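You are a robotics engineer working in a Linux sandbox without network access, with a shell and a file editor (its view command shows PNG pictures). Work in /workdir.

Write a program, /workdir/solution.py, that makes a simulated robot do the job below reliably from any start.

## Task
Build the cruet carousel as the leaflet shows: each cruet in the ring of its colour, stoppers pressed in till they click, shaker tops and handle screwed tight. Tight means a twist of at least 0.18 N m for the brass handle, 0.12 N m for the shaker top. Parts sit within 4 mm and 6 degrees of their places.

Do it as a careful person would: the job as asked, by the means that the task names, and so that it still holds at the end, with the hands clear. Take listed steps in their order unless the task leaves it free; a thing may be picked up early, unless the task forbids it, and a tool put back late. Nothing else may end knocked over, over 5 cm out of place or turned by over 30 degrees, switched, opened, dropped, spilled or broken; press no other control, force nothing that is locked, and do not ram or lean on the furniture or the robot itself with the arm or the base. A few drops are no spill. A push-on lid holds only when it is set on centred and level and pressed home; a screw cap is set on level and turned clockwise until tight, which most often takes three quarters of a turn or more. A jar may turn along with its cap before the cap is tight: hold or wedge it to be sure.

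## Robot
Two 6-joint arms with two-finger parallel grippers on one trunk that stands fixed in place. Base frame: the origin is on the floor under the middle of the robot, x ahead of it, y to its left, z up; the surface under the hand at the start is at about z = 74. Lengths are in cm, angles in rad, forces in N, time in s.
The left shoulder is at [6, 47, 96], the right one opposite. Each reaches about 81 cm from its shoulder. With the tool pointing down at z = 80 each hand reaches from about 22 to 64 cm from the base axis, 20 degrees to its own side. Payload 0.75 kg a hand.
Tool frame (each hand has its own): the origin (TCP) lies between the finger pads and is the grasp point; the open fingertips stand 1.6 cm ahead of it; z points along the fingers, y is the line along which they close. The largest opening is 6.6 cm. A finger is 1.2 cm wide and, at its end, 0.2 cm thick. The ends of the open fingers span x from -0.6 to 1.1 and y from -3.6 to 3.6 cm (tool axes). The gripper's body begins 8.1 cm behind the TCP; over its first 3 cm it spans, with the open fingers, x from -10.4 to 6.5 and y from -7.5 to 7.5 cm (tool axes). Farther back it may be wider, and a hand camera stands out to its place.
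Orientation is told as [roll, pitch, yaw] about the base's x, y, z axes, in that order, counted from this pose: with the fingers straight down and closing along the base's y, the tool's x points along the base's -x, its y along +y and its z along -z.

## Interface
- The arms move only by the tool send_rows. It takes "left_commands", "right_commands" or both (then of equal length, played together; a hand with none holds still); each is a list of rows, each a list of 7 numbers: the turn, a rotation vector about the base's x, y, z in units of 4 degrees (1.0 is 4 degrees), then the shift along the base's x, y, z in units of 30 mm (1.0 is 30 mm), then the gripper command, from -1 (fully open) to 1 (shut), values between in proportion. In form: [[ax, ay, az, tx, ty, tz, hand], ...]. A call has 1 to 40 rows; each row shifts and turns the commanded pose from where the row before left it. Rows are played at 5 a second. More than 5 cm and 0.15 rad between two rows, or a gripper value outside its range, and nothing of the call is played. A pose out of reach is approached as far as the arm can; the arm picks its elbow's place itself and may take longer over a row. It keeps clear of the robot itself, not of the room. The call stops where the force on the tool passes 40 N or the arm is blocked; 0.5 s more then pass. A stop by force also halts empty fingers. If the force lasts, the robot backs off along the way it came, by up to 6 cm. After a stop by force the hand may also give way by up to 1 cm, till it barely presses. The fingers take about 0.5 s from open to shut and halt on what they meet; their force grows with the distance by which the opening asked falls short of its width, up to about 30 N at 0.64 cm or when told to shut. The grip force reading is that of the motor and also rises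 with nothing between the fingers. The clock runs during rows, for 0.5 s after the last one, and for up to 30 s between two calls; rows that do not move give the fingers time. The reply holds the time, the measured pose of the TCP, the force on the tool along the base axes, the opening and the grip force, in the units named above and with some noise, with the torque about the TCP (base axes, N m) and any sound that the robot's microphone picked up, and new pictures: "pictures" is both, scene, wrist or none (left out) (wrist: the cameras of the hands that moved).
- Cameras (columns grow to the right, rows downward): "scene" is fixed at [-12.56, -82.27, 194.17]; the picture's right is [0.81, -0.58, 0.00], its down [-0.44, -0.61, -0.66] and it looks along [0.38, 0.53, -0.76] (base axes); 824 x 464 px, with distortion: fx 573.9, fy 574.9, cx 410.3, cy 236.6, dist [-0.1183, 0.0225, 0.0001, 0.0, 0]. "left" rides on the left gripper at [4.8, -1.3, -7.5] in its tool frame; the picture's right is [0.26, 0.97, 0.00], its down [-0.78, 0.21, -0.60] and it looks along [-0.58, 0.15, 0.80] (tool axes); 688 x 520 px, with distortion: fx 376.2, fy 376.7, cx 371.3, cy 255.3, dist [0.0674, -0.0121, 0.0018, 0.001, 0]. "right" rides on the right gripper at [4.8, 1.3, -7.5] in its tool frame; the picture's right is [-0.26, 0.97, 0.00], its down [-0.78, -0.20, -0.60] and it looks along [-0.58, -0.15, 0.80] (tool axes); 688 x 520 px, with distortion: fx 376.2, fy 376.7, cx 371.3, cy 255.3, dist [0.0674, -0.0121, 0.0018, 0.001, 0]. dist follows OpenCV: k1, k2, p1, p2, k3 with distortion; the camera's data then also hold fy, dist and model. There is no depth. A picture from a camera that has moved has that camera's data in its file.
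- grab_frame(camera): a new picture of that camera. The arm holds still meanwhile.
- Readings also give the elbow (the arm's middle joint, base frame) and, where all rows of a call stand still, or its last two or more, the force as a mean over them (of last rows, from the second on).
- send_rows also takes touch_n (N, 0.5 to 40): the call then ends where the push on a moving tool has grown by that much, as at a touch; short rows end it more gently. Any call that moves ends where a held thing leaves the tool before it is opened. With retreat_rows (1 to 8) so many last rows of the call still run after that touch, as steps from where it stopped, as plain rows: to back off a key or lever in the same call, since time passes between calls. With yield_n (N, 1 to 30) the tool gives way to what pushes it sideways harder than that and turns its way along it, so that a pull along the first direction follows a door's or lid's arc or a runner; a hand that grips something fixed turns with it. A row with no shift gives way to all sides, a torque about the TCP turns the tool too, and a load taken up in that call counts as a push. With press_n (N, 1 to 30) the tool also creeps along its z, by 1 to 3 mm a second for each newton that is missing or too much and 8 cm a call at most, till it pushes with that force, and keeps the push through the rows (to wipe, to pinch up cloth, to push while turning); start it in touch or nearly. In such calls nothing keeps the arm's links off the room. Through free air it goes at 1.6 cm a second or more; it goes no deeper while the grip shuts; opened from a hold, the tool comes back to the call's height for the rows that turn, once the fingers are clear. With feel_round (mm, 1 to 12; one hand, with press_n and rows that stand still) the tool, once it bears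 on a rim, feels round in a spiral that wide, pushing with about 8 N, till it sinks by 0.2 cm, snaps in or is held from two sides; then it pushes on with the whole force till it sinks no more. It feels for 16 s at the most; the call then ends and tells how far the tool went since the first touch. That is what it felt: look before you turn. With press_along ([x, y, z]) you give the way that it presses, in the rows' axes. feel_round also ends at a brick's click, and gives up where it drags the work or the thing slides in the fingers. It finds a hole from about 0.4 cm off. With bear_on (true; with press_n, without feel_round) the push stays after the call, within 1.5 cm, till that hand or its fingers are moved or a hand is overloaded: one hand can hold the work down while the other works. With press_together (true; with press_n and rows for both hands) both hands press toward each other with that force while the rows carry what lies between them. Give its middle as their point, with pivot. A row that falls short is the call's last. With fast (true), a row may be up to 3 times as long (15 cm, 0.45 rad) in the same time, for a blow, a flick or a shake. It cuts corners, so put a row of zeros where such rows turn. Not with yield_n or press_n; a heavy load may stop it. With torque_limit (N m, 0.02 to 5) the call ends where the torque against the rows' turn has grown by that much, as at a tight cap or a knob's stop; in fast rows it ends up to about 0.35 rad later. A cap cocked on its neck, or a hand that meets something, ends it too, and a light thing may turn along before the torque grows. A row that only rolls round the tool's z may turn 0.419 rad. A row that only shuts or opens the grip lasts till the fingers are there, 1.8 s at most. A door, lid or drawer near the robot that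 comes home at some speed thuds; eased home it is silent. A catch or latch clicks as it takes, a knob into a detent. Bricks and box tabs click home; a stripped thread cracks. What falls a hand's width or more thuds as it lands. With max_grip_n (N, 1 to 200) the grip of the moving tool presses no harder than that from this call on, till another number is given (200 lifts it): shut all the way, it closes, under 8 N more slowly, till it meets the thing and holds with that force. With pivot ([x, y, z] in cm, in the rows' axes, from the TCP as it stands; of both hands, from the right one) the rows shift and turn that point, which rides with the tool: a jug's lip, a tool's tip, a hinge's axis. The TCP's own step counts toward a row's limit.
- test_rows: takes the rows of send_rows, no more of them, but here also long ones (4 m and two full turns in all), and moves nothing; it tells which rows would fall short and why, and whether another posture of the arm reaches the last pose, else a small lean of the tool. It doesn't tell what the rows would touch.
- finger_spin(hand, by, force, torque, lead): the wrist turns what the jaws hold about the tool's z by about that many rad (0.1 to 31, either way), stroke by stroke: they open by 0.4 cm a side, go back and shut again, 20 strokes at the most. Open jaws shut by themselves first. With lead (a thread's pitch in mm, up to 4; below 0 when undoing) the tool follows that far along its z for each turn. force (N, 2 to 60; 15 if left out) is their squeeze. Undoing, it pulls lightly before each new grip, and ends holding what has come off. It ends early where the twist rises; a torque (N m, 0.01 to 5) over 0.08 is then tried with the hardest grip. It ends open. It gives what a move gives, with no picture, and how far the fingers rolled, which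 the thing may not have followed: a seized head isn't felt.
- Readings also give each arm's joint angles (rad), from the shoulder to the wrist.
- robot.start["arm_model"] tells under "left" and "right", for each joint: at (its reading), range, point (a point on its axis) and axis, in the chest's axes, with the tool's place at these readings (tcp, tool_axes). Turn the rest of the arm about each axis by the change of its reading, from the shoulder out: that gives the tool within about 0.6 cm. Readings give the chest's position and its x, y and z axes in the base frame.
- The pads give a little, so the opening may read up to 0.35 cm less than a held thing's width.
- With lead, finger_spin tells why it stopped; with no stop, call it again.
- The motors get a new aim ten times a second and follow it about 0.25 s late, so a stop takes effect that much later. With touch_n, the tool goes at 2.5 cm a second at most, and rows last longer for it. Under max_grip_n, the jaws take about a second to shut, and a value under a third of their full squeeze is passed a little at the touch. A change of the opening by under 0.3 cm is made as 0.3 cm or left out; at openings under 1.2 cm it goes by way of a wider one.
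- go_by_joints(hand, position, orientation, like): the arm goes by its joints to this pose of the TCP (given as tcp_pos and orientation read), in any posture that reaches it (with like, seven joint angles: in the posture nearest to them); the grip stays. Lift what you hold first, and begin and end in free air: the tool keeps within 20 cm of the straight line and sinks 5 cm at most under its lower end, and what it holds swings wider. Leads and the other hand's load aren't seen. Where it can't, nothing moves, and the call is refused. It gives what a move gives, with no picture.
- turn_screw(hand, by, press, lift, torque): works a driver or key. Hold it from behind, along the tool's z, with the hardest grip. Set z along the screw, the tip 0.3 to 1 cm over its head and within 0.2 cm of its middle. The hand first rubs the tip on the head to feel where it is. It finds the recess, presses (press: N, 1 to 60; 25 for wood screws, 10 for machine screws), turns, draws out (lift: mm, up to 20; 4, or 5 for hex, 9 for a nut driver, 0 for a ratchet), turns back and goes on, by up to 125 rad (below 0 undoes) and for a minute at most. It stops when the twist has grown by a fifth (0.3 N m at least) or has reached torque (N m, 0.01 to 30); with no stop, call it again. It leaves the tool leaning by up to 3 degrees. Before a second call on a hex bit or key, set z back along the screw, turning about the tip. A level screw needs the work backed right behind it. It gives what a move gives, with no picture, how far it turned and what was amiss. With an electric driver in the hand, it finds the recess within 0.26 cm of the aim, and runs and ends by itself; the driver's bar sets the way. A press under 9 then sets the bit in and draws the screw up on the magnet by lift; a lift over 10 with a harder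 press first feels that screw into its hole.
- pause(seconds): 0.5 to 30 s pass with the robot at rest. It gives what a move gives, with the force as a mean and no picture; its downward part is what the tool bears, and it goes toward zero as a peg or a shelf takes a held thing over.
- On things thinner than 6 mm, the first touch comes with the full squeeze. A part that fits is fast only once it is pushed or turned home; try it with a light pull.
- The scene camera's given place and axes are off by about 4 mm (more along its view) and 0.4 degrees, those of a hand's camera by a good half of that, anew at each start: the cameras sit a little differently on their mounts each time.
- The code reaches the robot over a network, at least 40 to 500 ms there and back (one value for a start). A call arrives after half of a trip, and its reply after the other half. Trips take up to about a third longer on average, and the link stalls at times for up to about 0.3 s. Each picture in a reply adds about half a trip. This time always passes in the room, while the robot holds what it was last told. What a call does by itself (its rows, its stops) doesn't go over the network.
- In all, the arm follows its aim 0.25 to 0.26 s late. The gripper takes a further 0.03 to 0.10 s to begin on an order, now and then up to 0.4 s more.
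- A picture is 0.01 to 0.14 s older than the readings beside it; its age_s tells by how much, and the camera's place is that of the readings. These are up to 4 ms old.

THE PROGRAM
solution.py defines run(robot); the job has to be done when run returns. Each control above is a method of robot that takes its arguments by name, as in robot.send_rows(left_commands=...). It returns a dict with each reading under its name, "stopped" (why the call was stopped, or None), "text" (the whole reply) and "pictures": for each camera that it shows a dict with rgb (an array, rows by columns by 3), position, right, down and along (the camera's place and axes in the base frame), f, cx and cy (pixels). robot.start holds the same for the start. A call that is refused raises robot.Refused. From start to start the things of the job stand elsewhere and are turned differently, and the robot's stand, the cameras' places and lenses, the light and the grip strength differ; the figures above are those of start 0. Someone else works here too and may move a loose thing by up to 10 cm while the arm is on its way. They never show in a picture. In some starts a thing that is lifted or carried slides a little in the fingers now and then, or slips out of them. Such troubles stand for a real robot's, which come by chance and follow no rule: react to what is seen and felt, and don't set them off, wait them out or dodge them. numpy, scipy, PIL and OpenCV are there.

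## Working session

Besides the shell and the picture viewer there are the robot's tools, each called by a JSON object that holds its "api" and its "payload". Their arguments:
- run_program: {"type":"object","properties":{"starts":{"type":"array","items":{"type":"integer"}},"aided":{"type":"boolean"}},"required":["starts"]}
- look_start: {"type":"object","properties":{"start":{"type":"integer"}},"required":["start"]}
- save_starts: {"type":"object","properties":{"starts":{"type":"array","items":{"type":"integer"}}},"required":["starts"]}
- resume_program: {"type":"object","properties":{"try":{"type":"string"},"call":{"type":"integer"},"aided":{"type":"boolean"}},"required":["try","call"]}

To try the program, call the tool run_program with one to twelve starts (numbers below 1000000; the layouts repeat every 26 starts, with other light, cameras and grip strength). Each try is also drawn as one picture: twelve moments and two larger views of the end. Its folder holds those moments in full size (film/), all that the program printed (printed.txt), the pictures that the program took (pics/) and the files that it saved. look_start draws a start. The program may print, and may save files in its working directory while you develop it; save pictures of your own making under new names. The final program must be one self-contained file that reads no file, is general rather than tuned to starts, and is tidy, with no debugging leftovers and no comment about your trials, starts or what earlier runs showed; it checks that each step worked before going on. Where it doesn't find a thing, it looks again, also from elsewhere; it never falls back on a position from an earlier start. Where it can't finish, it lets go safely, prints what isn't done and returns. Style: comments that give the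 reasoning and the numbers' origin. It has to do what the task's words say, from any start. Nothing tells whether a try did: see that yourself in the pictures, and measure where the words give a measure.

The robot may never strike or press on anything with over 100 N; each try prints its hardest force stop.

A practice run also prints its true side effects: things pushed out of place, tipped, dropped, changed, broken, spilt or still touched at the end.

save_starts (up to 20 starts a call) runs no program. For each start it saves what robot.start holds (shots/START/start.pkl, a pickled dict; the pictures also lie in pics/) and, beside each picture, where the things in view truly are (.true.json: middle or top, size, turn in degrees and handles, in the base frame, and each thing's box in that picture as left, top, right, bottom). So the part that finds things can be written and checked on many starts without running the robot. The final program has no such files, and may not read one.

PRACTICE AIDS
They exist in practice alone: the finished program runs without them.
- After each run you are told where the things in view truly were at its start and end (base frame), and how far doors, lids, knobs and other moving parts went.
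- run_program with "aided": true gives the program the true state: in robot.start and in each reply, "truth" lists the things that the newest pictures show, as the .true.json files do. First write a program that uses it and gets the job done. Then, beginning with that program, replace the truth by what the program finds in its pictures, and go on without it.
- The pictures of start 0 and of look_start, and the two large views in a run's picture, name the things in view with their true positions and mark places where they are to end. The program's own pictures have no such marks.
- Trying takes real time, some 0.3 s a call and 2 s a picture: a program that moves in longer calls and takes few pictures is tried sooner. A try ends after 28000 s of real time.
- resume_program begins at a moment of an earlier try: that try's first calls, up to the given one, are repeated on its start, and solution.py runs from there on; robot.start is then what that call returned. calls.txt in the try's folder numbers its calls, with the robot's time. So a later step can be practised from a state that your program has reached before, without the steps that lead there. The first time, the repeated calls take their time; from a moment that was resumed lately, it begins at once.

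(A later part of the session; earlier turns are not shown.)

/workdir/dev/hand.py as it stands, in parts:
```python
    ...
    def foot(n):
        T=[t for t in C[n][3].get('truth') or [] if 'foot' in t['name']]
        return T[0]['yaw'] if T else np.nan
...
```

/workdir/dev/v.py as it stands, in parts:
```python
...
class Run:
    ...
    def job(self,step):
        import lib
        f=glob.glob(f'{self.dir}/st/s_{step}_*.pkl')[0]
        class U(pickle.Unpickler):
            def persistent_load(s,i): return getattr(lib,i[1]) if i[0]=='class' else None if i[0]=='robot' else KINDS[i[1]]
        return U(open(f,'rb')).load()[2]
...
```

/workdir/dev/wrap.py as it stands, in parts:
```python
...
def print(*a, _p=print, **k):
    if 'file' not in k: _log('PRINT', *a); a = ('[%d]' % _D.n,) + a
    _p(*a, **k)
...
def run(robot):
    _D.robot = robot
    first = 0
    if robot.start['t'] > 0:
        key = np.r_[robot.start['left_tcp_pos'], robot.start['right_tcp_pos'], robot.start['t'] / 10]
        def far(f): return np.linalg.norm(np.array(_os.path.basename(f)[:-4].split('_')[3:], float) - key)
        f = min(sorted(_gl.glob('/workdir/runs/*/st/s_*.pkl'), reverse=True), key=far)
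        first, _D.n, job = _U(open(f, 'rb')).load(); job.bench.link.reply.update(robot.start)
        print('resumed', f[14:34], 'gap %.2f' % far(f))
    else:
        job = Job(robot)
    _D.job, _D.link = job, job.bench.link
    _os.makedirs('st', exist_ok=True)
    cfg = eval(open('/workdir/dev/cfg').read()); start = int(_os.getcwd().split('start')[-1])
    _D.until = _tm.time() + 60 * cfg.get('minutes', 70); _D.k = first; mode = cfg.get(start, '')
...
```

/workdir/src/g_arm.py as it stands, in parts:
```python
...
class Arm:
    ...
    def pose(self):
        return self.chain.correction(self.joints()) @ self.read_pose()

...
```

```bash
cd /workdir; cat dev/mock.py; cat dev/dev.sh dev/build.sh dev/lg dev/tops.py dev/ed.py dev/tr.py; cat dev/cfg
```

```text
# the whole job on a kinematic stand-in without pictures: finds crashes and planning dead ends
from v import *
import lib,traceback
class Mock:
    class Refused(Exception): pass
    def __init__(s,J):
        s.J=J; s.r=J.bench.link.reply; s.cmd={a.side:a.read_pose() for a in J.bench.arms}; s.width=2; s.calls=0; s.pics=0; s.rows=0; s.tw=0
    def send_rows(s,**k):
        s.calls+=1; text=''
        for a in s.J.bench.arms:
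            rows=k.get(a.side+'_commands')
            if not rows: continue
            assert 1<=len(rows)<=40; s.rows+=len(rows)
            for w in np.array(rows):
                assert np.linalg.norm(w[3:6]*3)<5 and np.linalg.norm(np.radians(w[:3]*4))<.15 and abs(w[6])<=1,w
                s.cmd[a.side]=s.cmd[a.side].moved(np.r_[w[3:6]*3,np.radians(w[:3]*4)])
            P=a.chain.frames(a.aim)[0] if a.aim is not None and getattr(a,'bearing_at',None) is None else a.bearing_at or s.cmd[a.side]
            q=a.chain.solve(P,a.bend); s.r[a.side+'_tcp_pos']=list(P.p); s.r[a.side+'_orientation']=list(Rotation.from_matrix(P.R@TOOL_DOWN.T).as_euler('xyz'))
            s.r[a.side+'_joint angles']=list(np.insert(q,2,0)); g=rows[-1][6]
            s.r[a.side+'_grip_width']=s.width if g==1 else (1-g)*3.3
            s.r[a.side+'_ft_torque']=[0,0,s.tw]
        return dict(stopped=None,text=s.text)
    def go_by_joints(s,hand,position,orientation,like):
        a=[a for a in s.J.bench.arms if a.side==hand][0]; s.calls+=1; a.aim=np.array(like)[Chain.JOINTS]
        s.r[hand+'_tcp_pos'],s.r[hand+'_orientation'],s.r[hand+'_joint angles']=position,orientation,like; s.cmd[hand]=a.read_pose()
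        assert np.linalg.norm(a.chain.frames(a.aim)[0].twist_to(a.read_pose()))<1e-3
        return dict(stopped=None,text='')
    text=''
    def grab_frame(s,camera):
        s.pics+=1
        return dict(stopped=None,text='',pictures={camera:dict(rgb=np.zeros((8,8,3),np.uint8),position=[0,0,100],right=[1,0,0],down=[0,1,0],along=[0,0,1],f=376,cx=4,cy=4)})
lib.fit=lambda loose,*a,**k:{t:.6 for g,_ in loose for t in g}
lib.scan=lambda *a,**k:None; lib.find_spin=lambda *a,**k:None; lib.best_twist=lambda t,tw,*a:(np.zeros(6),.5); lib.showing_through=lambda *a:0
Carousel.count_rings=lambda *a:None; Scout.looks_right=lambda *a:True
def rr(s,v): s.rings=list(np.random.default_rng(1).permutation(CRUETS)); s.rings=[str(x) for x in s.rings]
Carousel.read_rings=rr; Scout.find=lambda s,k:None
co,be,pr=Hands.close_on,Arm.bear,Turner.press
def close_on(s,arm,kind,goal,force): M.width=GRIPS[kind][0]-.15; return co(s,arm,kind,goal,force)
def bear(s,poses,force,**k):
    s.bearing_at=s.chain.frames(s.must_reach(poses[-1]))[0]
    loose=[(t,x) for t,x in M.J.carousel.seats.items() if x.loose]
    if loose:
        t,x=loose[0]; end={'handle':33,'top':9.4}.get(t.kind,99); M.tw=.06+(.25 if x.turned>end-.5 else 0)+(.2 if x.turned>end else 0)
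        M.text='heard: snap' if t.kind=='stopper' and -force[2]>14 else ''
    r=be(s,poses,force,**k); M.text=''; s.bearing_at=None; return r
Hands.close_on,Arm.bear=close_on,bear
def note(cls,name,f):
    o=getattr(cls,name)
    def g(s,*a,**k):
        r=o(s,*a,**k); OUT.append(f(r,*a)); return r
    setattr(cls,name,g)
lean=lambda R: math.acos(np.clip(-R[2,2],-1,1))
note(Hands,'mount',lambda r,t,s,p:'%s%s%.2f%s'%(t.kind[:3],p.arm.side[0].upper(),lean(p.grip.R),'' if p.opening>=open_for(t.kind) else '<%.1f m%.1f>'%((p.opening-GRIPS[t.kind][0])/2,p.merit)))
note(Hands,'set_up',lambda r,t:'(setup %s)'%t.kind)
note(Turner,'spin_stroke',lambda r,a:'(spin %.1f/%.1f)'%(r.angle,a))
note(Turner,'screw_stroke',lambda r,a:'[%s%.1f/%.1f]'%(r.arm and r.arm.side[0].upper(),-r.angle,lean(r.start.R) if r.arm else 9))
note(Turner,'side_hold',lambda r,t:'{%.2f %s}'%(r[0],r[1] and '%s %s yaw%.0f q%s'%(r[1].side[0].upper(),t.pose.p[:2].round(),math.degrees(math.atan2(r[2].R[1,2],r[2].R[0,2])),r[1].joints_for(r[2],-1.0).round(1))))
note(Turner,'press',lambda r,a:'press'); note(Turner,'drag',lambda r,a:'drag%s'%a[:2])
note(Bench,'watch',lambda r,*a:'' if M.J.bench.observer else 'NOWATCH')
def rewall(J):
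    b=J.bench; F=b.fixtures; old=(F[:,2]==.5)&(F[:,3]==75.25)
    if old.any():
        b.fixtures=F[~old]
        for t in b.trays: b.add_fixtures(t.border(0.4,0.25)[0],0.35,75.25)
if __name__=='__main__':
  for name in sys.argv[1:]:
    R=Run(name.replace('.','_start')); J=R.job(1); J.bench.holder=None; rewall(J); M=J.bench.link.robot=Mock(J); OUT=[]; t0=time.process_time()
    lib.print=lambda *a:OUT.append('\n   !%s'%a)
    for a in J.bench.arms: a.bearing_at=None
    lib.Job=lambda r:J
    try: run(None)
    except Exception: OUT.append(traceback.format_exc())
    lib.Job=Job
    print(name,'cpu %.0f calls %d rows %d pics %d'%(time.process_time()-t0,M.calls,M.rows,M.pics),' '.join(filter(None,OUT)),flush=True)
#!/bin/bash
# dev.sh "{'minutes':60, 'stop':'mount a lid', START:'mode'}": builds solution.py with the development wrapper
cd /workdir; cat src/[a-z]_*.py > dev/lib.py; cat dev/lib.py dev/wrap.py > solution.py; echo "${1:-dict()}" > dev/cfg; python -m py_compile solution.py
#!/bin/bash
cd /workdir; cat src/[a-y]_*.py > dev/lib.py; cat dev/lib.py ${1:-src/z_run.py} > solution.py
#!/bin/bash
# lg 027.8 from to : log excerpt
awk -v a=$2 -v b=$3 '$1>=a && $1<=b' /workdir/runs/${1/./_start}/log.txt | grep -v -E "free_hand|>park|>overview|<overview|>let_go|>review" | cut -c1-${W:-175} | sed -E 's/ +/ /g'
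# per turning call on a top: hand angle, shaker's true turn, net angle, fingertip height over the seat plane, twist
from v import *
import re
for name in sys.argv[1:]:
  for d in sorted(glob.glob(f'/workdir/runs/{name}*')):
    R=Run(os.path.basename(d))
    if not R.fits: continue
    C=R.calls(); L=open(d+'/log.txt').read().splitlines(); R.use(R.fits[-1]); kind=None
    def pose(n,side):
        r=C[n][3]; q=np.array(r[side+'_joint angles'])[Chain.JOINTS]
        return R.C[side].correction(q)@Pose(r[side+'_tcp_pos'],Rotation.from_euler('xyz',r[side+'_orientation']).as_matrix()@TOOL_DOWN)
    def shaker(n,p):
        T=[t for t in C[n][3].get('truth') or [] if 'shaker' in t['name']]
        return min(T,key=lambda t:np.hypot(*(np.array(t['centre'][:2])-p[:2]))) if T else dict(name='?',yaw=0)
    nets={}
    for l in L:
        m=re.search(r'>screw (\w+)\[(.*?)\]',l)
        if m: kind=m.group(1)
        if kind!='top': continue
        n=int(l.split()[0]) if l.split() and l.split()[0].isdigit() else 0
        if '.shut' in l: last=first=n; out=[]
        m=re.search(r'\.bear (\w) .* f (\d+) w (\S+) tw (\S+)',l)
        if m:
            side={'L':'left','R':'right'}[m.group(1)]; a,b=pose(last,side),pose(n,side); f=m.group(2)
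            dh=(math.degrees(math.atan2(a.R[1,1],a.R[0,1])-math.atan2(b.R[1,1],b.R[0,1]))+20)%360-20
            s0,s1=shaker(last,a.p),shaker(n,a.p); ds=(s0['yaw']-s1['yaw']+60)%360-60; k=s1['name'][:4]
            nets[k]=nets.get(k,0)+dh-ds; last=n
            out.append('%.0f/%.0f z%.1f t%d'%(nets[k],ds,10*(b.apply(UP*TIP_Z)[2]-83.26),100*float(m.group(4))))
        if '.turn' in l and out:
            print(d[14:],n,k,'f'+f,'z%.1f |'%(10*(pose(first,side).apply(UP*TIP_Z)[2]-83.26)),', '.join(out),'DONE' if 'loose False' in l else '')
            if 'loose False' in l: kind=None
def sub(f,a,b,cnt=1):
    f='/workdir/src/'+f if '/' not in f else f
    s=open(f).read(); assert s.count(a)>=1,(f,a); assert cnt!=1 or s.count(a)==1,(f,a,s.count(a)); open(f,'w').write(s.replace(a,b))
def cut(f,a,b,new):
    f='/workdir/src/'+f if '/' not in f else f
    s=open(f).read(); assert s.count(a)==1,(f,a,s.count(a)); i=s.index(a); j=s.index(b,i) if b else len(s); open(f,'w').write(s[:i]+new+s[j:])
from v import *
R=Run(sys.argv[1].replace('.','_start')); C=R.calls(); a,b=int(sys.argv[2]),int(sys.argv[3]); last=None
for n in range(a,b+1):
    if n in C and C[n][1]=='grab_frame' and C[n][3].get('truth'):
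        T=C[n][3]['truth']; T=T['things'] if isinstance(T,dict) else T
        o=' '.join('%s%s/%s'%(t['name'].split()[-1][:4] if 'shaker' not in t['name'].split()[-1] else t['name'][:4],t['centre'],[v for k,v in t.items() if 'turn' in k or 'yaw' in k][0]) for t in T if any(k in t['name'] for k in sys.argv[4:]) and t['centre'][2]>float(os.environ.get('Z',0)))
        if o and o!=last: print(n,o)
        last=o or last
{'minutes':105,'troubles':6,'wedge':1}
```

```bash
cd /workdir; dev/dev.sh; cd dev; export PYTHONPATH=.:$PYTHONPATH; (timeout 500 python mock.py 028.10 028.13 028.14 028.15 029.29 > /tmp/m1.txt 2>&1 &) ; timeout 500 python mock.py 029.31 029.30 029.35 029.36 029.45 > /tmp/m2.txt 2>&1; sleep 5; cat /tmp/m1.txt /tmp/m2.txt | sed -E 's/^([0-9.]+ cpu [0-9]+).*press.*press/\1 .../' | cut -c1-1200
```

```text
028.10 cpu 37 ... (spin -2.3/-2.3) topR0.00 [R5.2/0.0] [R5.2/0.0] [R5.2/0.0] {0.89 R [35. -1.] yaw75 q[ 0.8  0.8  2.  -0.5 -1.1  0.1]} {0.89 R [35. -1.] yaw75 q[ 0.8  0.8  2.  -0.5 -1.1  0.1]} [L1.8/0.1] NOWATCH topR0.15 [R2.2/0.3] (spin 3.1/3.1) [L5.2/0.0] [L5.2/0.0] {0.52 L [34. 10.] yaw-75 q[ 0.7  0.7  2.3 -0.7 -1.3  0.2]} {0.52 L [34. 10.] yaw-75 q[ 0.7  0.7  2.3 -0.7 -1.3  0.2]} [R1.4/0.5] NOWATCH 
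   !The carousel is built.
028.13 cpu 29 ... (spin -2.5/-2.5) topR0.00 [R5.2/0.0] [R5.2/0.0] [R5.2/0.0] {0.69 R [30. -6.] yaw90 q[ 0.7  0.8  2.2 -0.9 -1.3  0.2]} {0.69 R [30. -6.] yaw90 q[ 0.7  0.8  2.2 -0.9 -1.3  0.2]} [L2.1/0.3] NOWATCH topR0.00 [R5.2/0.0] [R5.2/0.0] [R5.2/0.0] {0.58 R [38. -6.] yaw135 q[ 0.6  1.1  1.1 -1.9 -1.7  0.9]} {0.58 R [38. -6.] yaw135 q[ 0.6  1.1  1.1 -1.9 -1.7  0.9]} [L2.0/0.5] NOWATCH 
   !The carousel is built.
028.14 cpu 40 ... (spin -2.5/-2.5) topR0.00 [R5.2/0.0] [R5.2/0.0] [R5.2/0.0] {0.55 R [39. -9.] yaw60 q[ 0.7  0.7  2.2 -0.3 -1.2  0. ]} {0.55 R [39. -9.] yaw60 q[ 0.7  0.7  2.2 -0.3 -1.2  0. ]} [L0.9/0.5] NOWATCH [L0.7/0.5] NOWATCH topR0.00 [R5.2/0.0] [R5.2/0.0] [R5.2/0.0] {0.17 R [ 46. -10.] yaw120 q[ 0.4  1.2  1.  -1.8 -1.6  0.9]} (spin -3.0/-3.1) NOWATCH {0.91 L [38.  1.] yaw-60 q[ 0.9  0.8  2.  -0.1 -1.1  0.1]} [R1.3/0.2] NOWATCH 
   !The carousel is built.
028.15 cpu 43 ... topR0.00 [L5.2/0.0] [L5.2/0.0] [L5.2/0.0] {-0.15 L [32.  1.] yaw-75 q[ 0.9  0.8  2.1 -0.5 -1.2  0.1]} (spin -0.7/-0.7) {0.76 L [34.  5.] yaw-75 q[ 0.8  0.8  2.1 -0.6 -1.2  0.1]} [R1.6/0.3] NOWATCH (spin -3.1/-3.1) topR0.00 [R5.2/0.0] [R5.2/0.0] [R5.2/0.0] {0.72 R [34. -6.] yaw75 q[ 0.7  0.8  2.1 -0.6 -1.2  0.1]} {0.72 R [34. -6.] yaw75 q[ 0.7  0.8  2.1 -0.6 -1.2  0.1]} [L1.6/0.3] NOWATCH 
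   !The carousel is built.
029.29 cpu 38 calls 615 rows 4004 pics 161 drag[42.76  4.5 ] cagR0.45 balL0.00 balL0.00 balL0.00 balL0.00 balL0.00 balL0.15 plaL0.15 colL0.00 hanL0.30 [L5.2/0.0] [L5.2/0.0] [L5.2/0.0] [L5.2/0.0] [L5.2/0.0] [L5.2/0.0] [L5.2/0.0] [L5.2/0.0] salR0.30 chiR0.45 (spin -1.7/-1.7) pepR0.15 soyR0.75 (spin -2.5/-2.5) vinR0.60 lidR0.30 stoR0.00 press 
   !Looking again, since there is no clear grip for the stopper. press (spin -2.5/-2.5) topR0.00 [R5.2/0.0] [R5.2/0.0] [R5.2/0.0] {0.91 R [39. -1.] yaw60 q[ 0.9  0.8  2.  -0.1 -1.1  0.1]} {0.91 R [39. -1.] yaw60 q[ 0.9  0.8  2.  -0.1 -1.1  0.1]} [L1.3/0.2] NOWATCH (spin -1.3/-1.3) topR0.00 [R5.2/0.0] [R5.2/0.0] [R5.2/0.0] {0.91 R [39. -1.] yaw60 q[ 0.9  0.8  2.  -0.1 -1.1  0.1]} {0.91 R [39. -1.] yaw60 q[ 0.9  0.8  2.  -0.1 -1.1  0.1]} [L1.3/0.2] NOWATCH 
   !The carousel is built.
029.31 cpu 34 ... (spin -2.5/-2.5) topR0.00 [R5.2/0.0] [R5.2/0.0] [R5.2/0.0] {0.72 R [38. -6.] yaw60 q[ 0.8  0.8  2.1 -0.2 -1.2  0.1]} {0.72 R [38. -6.] yaw60 q[ 0.8  0.8  2.1 -0.2 -1.2  0.1]} [L1.4/0.5] NOWATCH topR0.00 [R2.6/0.1] [R2.6/0.1] [R2.6/0.1] [R2.7/0.1] [R2.8/0.1] {0.31 R [46. -6.] yaw105 q[ 0.4  1.1  1.3 -1.5 -1.4  0.8]} {0.31 R [46. -6.] yaw105 q[ 0.4  1.1  1.3 -1.5 -1.4  0.8]} [L0.5/0.6] NOWATCH [L0.5/0.6] NOWATCH 
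   !The carousel is built.
029.30 cpu 37 ... topR0.00 [R5.2/0.0] [R5.2/0.0] [R5.2/0.0] {0.53 L [35. -2.] yaw-75 q[ 0.9  0.8  1.9 -0.5 -1.1  0.2]} {0.53 L [35. -2.] yaw-75 q[ 0.9  0.8  1.9 -0.5 -1.1  0.2]} [R2.3/0.2] NOWATCH (spin 2.5/2.5) topR0.00 [R5.2/0.0] [R5.2/0.0] [R5.2/0.0] {0.59 R [37. -9.] yaw60 q[ 0.8  0.7  2.3 -0.3 -1.3  0.1]} {0.59 R [37. -9.] yaw60 q[ 0.8  0.7  2.3 -0.3 -1.3  0.1]} [L1.0/0.5] NOWATCH 
   !The carousel is built.
029.35 cpu 40 ... (spin 2.3/2.4) topR0.00 [R5.2/0.0] [R5.2/0.0] [R5.2/0.0] {0.52 R [43. -8.] yaw45 q[ 0.9  0.8  2.1 -0.  -1.2 -0.1]} {0.52 R [43. -8.] yaw45 q[ 0.9  0.8  2.1 -0.  -1.2 -0.1]} [L0.6/0.6] NOWATCH [L0.6/0.6] NOWATCH topR0.15 [R2.3/0.3] (spin 1.3/1.4) [R5.2/0.0] [R5.2/0.0] {0.52 R [43. -8.] yaw45 q[ 0.9  0.8  2.1 -0.  -1.2 -0.1]} {0.52 R [43. -8.] yaw45 q[ 0.9  0.8  2.1 -0.  -1.2 -0.1]} [L0.6/0.6] NOWATCH [L0.6/0.6] NOWATCH 
   !The carousel is built.
029.36 cpu 38 ... (spin -2.3/-2.3) topR0.00 [R5.2/0.0] [R5.2/0.0] [R5.2/0.0] {0.89 R [35. -1.] yaw75 q[ 0.8  0.8  2.  -0.5 -1.1  0.1]} {0.89 R [35. -1.] yaw75 q[ 0.8  0.8  2.  -0.5 -1.1  0.1]} [L1.8/0.1] NOWATCH topR0.15 [R2.2/0.3] (spin 3.1/3.1) [L5.2/0.0] [L5.2/0.0] {0.51 L [35. 10.] yaw-75 q[ 0.7  0.7  2.3 -0.7 -1.3  0.2]} {0.51 L [35. 10.] yaw-75 q[ 0.7  0.7  2.3 -0.7 -1.3  0.2]} [R1.4/0.5] NOWATCH 
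   !The carousel is built.
029.45 cpu 34 ... (spin -2.5/-2.5) topR0.00 [R5.2/0.0] [R5.2/0.0] [R5.2/0.0] {0.72 R [38. -6.] yaw60 q[ 0.8  0.8  2.1 -0.2 -1.2  0.1]} {0.72 R [38. -6.] yaw60 q[ 0.8  0.8  2.1 -0.2 -1.2  0.1]} [L1.4/0.5] NOWATCH topR0.00 [R5.2/0.0] [R5.2/0.0] [R5.2/0.0] {0.31 R [46. -6.] yaw105 q[ 0.4  1.   1.3 -1.5 -1.4  0.8]} {0.31 R [46. -6.] yaw105 q[ 0.4  1.   1.3 -1.5 -1.4  0.8]} [L0.7/0.6] NOWATCH [L0.5/0.6] NOWATCH 
   !The carousel is built.
```

```bash
cd /workdir/dev; export PYTHONPATH=.:$PYTHONPATH; cat v.py | head -30; cat > y1.py <<'E'
from v import *
import glob
for d in sorted(glob.glob('/workdir/runs/02[6789]_start*')):
    R=Run(os.path.basename(d))
    try:
        ks=sorted(int(os.path.basename(f).split('_')[1]) for f in glob.glob(d+'/st/s_*.pkl'))
        J0=R.job(1); J=R.job(ks[-1])
        print(os.path.basename(d), int(d.split('start')[-1])%26, J0.carousel.foot.pose.p[:2].round(), J.carousel.foot.pose.p[:2].round(), [ (t.pose.p[:2].round().tolist()) for t in J.bench.trays], len(J.carousel.seats))
    except Exception as e: print(d,repr(e)[:50])
E
python y1.py | sort -k2 -n
```

```text
from tools import *
def allp(f):
    out=[]
    with open(f,'rb') as h:
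        while True:
            try: out.append(pickle.load(h))
            except EOFError: return out
class Run:
    def __init__(self,name):
        self.dir=glob.glob(f'/workdir/runs/{name}')[0]; self.s=int(self.dir.split('start')[1])
        self.meta={d['n']:d for d in allp(self.dir+'/views.pkl')}; self.fits=allp(self.dir+'/fits.pkl') if os.path.exists(self.dir+'/fits.pkl') else []
        self.st=start_of(self.s%26); self.C={h:Chain(self.st,h) for h in('left','right')}
        if self.fits: self.use(self.fits[0])
    def calls(self): return {c[0]:c for c in allp(self.dir+'/calls.pkl')}
    def use(self,F):
        for h,c in self.C.items(): c.errors,c.white=F['arms'][h]
    def view(self,n):
        d=self.meta[n]; R=d['read'][1]; f=sorted(glob.glob(self.dir+'/pics/*.png'),key=lambda x:int(os.path.basename(x).split('_')[0]))[-len(self.meta):][list(self.meta).index(n)]
        assert d['side'] in f; rgb=cv2.imread(f)[:,:,::-1]
        pic=dict(rgb=rgb,position=d['read'][0],right=R[:,0],down=R[:,1],along=R[:,2],f=d['focal'][0],fy=d['focal'][1],cx=d['centre'][0],cy=d['centre'][1],dist=d['dist'])
        v=View(pic,self.C[d['side']],d['q'],Pose(*d['tool']),d['opening']); v.h=d['side']; v.n=n; return v
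    def snap(self,n):
        F=[f for f in self.fits if max(v[0] for v in f['views'])<=n][-1]; self.use(F)
        V=[self.view(v[0]) for v in F['views']]
        for v,m in zip(V,F['views']): v.other_hands=[(Pose(*p),hand_hulls(V[0].opening)) for p in m[2]]
        T=[Thing(k,Pose(p,R)) for k,p,R,_ in F['things']]
        return V,T,[t for t,x in zip(T,F['things']) if x[3]]
    def job(self,step):
        import lib
        f=glob.glob(f'{self.dir}/st/s_{step}_*.pkl')[0]
026_start0 0 [ 46. -11.] [33. -9.] [[44.0, 17.0], [45.0, -41.0]] 7
029_start52 0 [ 45. -12.] [32. -9.] [[44.0, 17.0], [45.0, -41.0]] 13
026_start1 1 [37. -3.] [37. -3.] [[41.0, 27.0], [41.0, -31.0]] 0
027_start2 2 [45. -8.] [32. -4.] [[45.0, 22.0], [45.0, -36.0]] 13
027_start3 3 [51.  7.] [42.  4.] [[54.0, 37.0], [54.0, -21.0]] 13
029_start29 3 [51.  7.] [42.  4.] [[55.0, 37.0], [54.0, -21.0]] 10
026_start4 4 [49. -8.] [49. -8.] [[55.0, 22.0], [53.0, -35.0]] 0
029_start30 4 [49. -8.] [41. -4.] [[54.0, 22.0], [53.0, -35.0]] 13
026_start5 5 [53.  1.] [41. -2.] [[54.0, 31.0], [54.0, -27.0]] 7
029_start31 5 [53.  1.] [38. -3.] [[54.0, 31.0], [54.0, -27.0]] 13
027_start6 6 [ 53. -11.] [37. -9.] [[50.0, 17.0], [50.0, -42.0]] 13
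027_start7 7 [44.  2.] [39. -1.] [[50.0, 32.0], [50.0, -26.0]] 9
027_start8 8 [45. -2.] [38.  0.] [[50.0, 27.0], [50.0, -31.0]] 4
026_start9 9 [57. -5.] [50. -7.] [[59.0, 21.0], [59.0, -37.0]] 3
027_start9 9 [57. -5.] [47. -5.] [[59.0, 21.0], [59.0, -37.0]] 7
029_start35 9 [57. -5.] [46. -6.] [[59.0, 22.0], [59.0, -36.0]] 13
026_start10 10 [50.  8.] [41.  6.] [[50.0, 37.0], [50.0, -22.0]] 7
028_start10 10 [50.  8.] [37.  4.] [[50.0, 37.0], [50.0, -21.0]] 1
029_start36 10 [50.  8.] [38.  4.] [[50.0, 37.0], [50.0, -22.0]] 13
027_start11 11 [51.  9.] [44.  5.] [[55.0, 37.0], [55.0, -21.0]] 13
029_start37 11 [51.  9.] [43.  4.] [[55.0, 37.0], [55.0, -21.0]] 12
027_start12 12 [ 52. -10.] [37. -5.] [[50.0, 21.0], [50.0, -37.0]] 6
028_start13 13 [46. -3.] [32.  0.] [[44.0, 27.0], [44.0, -32.0]] 13
028_start14 14 [52. -8.] [43. -5.] [[54.0, 22.0], [55.0, -36.0]] 12
028_start15 15 [50. -1.] [37.  0.] [[50.0, 26.0], [49.0, -32.0]] 13
028_start16 16 [47. -7.] [38. -4.] [[49.0, 22.0], [50.0, -36.0]] 13
028_start17 17 [48.  2.] [33. -1.] [[45.0, 31.0], [45.0, -27.0]] 13
026_start18 18 [43.  9.] [43.  9.] [[45.0, 37.0], [45.0, -21.0]] 0
029_start44 18 [49. 12.] [32.  4.] [[45.0, 37.0], [45.0, -21.0]] 13
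026_start19 19 [59. -5.] [44. -2.] [[54.0, 27.0], [54.0, -32.0]] 7
027_start19 19 [59. -5.] [41. -2.] [[54.0, 27.0], [54.0, -32.0]] 13
029_start45 19 [59. -5.] [42. -1.] [[54.0, 27.0], [54.0, -31.0]] 13
026_start20 20 [ 53. -13.] [ 41. -12.] [[50.0, 16.0], [50.0, -41.0]] 7
027_start20 20 [ 53. -13.] [37. -9.] [[50.0, 16.0], [50.0, -42.0]] 13
029_start46 20 [ 53. -13.] [37. -9.] [[50.0, 16.0], [50.0, -42.0]] 13
028_start21 21 [44.  8.] [36.  4.] [[50.0, 37.0], [49.0, -21.0]] 13
028_start22 22 [46.  1.] [33. -1.] [[44.0, 33.0], [45.0, -26.0]] 13
028_start23 23 [46. -8.] [38. -4.] [[50.0, 21.0], [50.0, -37.0]] 13
026_start24 24 [39.  2.] [32. -1.] [[45.0, 31.0], [45.0, -27.0]] 7
028_start25 25 [ 48. -10.] [37. -4.] [[49.0, 21.0], [49.0, -37.0]] 13
```

```bash
cd /workdir; grep -n -B3 -A45 "^def finger_points" src/*.py | cut -d- -f3- | head -90; grep -n -A14 "BODY" src/b_view.py src/d_shape.py | head -10
```

```text
    return finger_hulls(opening) + [block.planes for block in BODY]


src/b_view.py:39:def finger_points(opening):
    one = np.concatenate([block.points for block in FINGER]) + [0.0, opening / 2, 0.0]
    return np.r_[one, one * [1.0, -1.0, 1.0]]


BODY_POINTS = np.concatenate([block.points for block in BODY])


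def hull_blocks(planes, points, eye, margin):
    """Whether the sight lines from points to eye pass through the hull, grown by margin."""
    a = points @ planes[:, :3].T + planes[:, 3] - margin
    b = eye @ planes[:, :3].T + planes[:, 3] - margin
    with np.errstate(divide="ignore", invalid="ignore"):
        t = a / (a - b)
    enter = np.where(a > 0, np.where(b > 0, 2.0, t), 0.0).max(axis=1)
    leave = np.where((a <= 0) & (b > 0), t, 1.0).min(axis=1)
    return enter < leave


class View:
    """A picture with its camera; the camera's pose follows the arm's calibration."""

    def __init__(self, picture, chain, q, tool, opening):
        self.rgb = np.ascontiguousarray(picture["rgb"][:, :, :3])
        axes = np.array([picture["right"], picture["down"], picture["along"]], float).T
        self.read = Pose(picture["position"], Rotation.from_matrix(axes).as_matrix())
        self.focal = np.array([picture["f"], picture.get("fy", picture["f"])], float)
        self.centre = np.array([picture["cx"], picture["cy"]], float)
        self.dist = np.array(picture.get("dist", np.zeros(5)), float)
        self.chain, self.q, self.read_tool, self.opening = chain, q, tool, opening
        self.size = np.array(self.rgb.shape[1::-1])
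        self.smooth = cv2.GaussianBlur(self.rgb, (0, 0), 0.8)  # against the grain
        self.other_hands = []  # (pose, hulls) of a hand that works in this view
        self._clear = None
        self.update()

    def update(self):
        fix = self.chain.correction(self.q)
        self.tool = fix @ self.read_tool
        self.pose = fix @ self.read @ Pose(self.chain.errors[6:9], turn(self.chain.errors[9:12]))

    def shift(self, by):
        self.tool, self.pose = self.tool.shifted(by), self.pose.shifted(by)

    def by_errors(self):
        """How the camera's pose (shift, turn) changes with each of the arm's errors."""
src/b_view.py:24:BODY = [Block(1.6, (-2.8, 2.8, -7.5, 7.5, -8.1), (-3.5, 3.5, -7.5, 7.5, -11.5)),
src/b_view.py-25-        Block(2.5, (-3.5, 3.5, -3.5, 3.5, -11.5), (-3.5, 3.5, -3.5, 3.5, -23.0)),
src/b_view.py-26-        Block(1.2, (2.5, 6.5, -2.8, 2.8, -6.6), (2.5, 6.5, -2.8, 2.8, -10.5)),
src/b_view.py-27-        Block(1.8, (-10.4, -2.8, -2.8, 2.8, -10.0), (-10.4, -2.8, -2.8, 2.8, -16.0))]
src/b_view.py-28-
src/b_view.py-29-
src/b_view.py-30-def finger_hulls(opening):
src/b_view.py-31-    return [np.c_[block.planes[:, :3] * [1.0, sign, 1.0], block.planes[:, 3] - block.planes[:, 1] * opening / 2]
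src/b_view.py-32-            for sign in (1.0, -1.0) for block in FINGER]
src/b_view.py-33-
```

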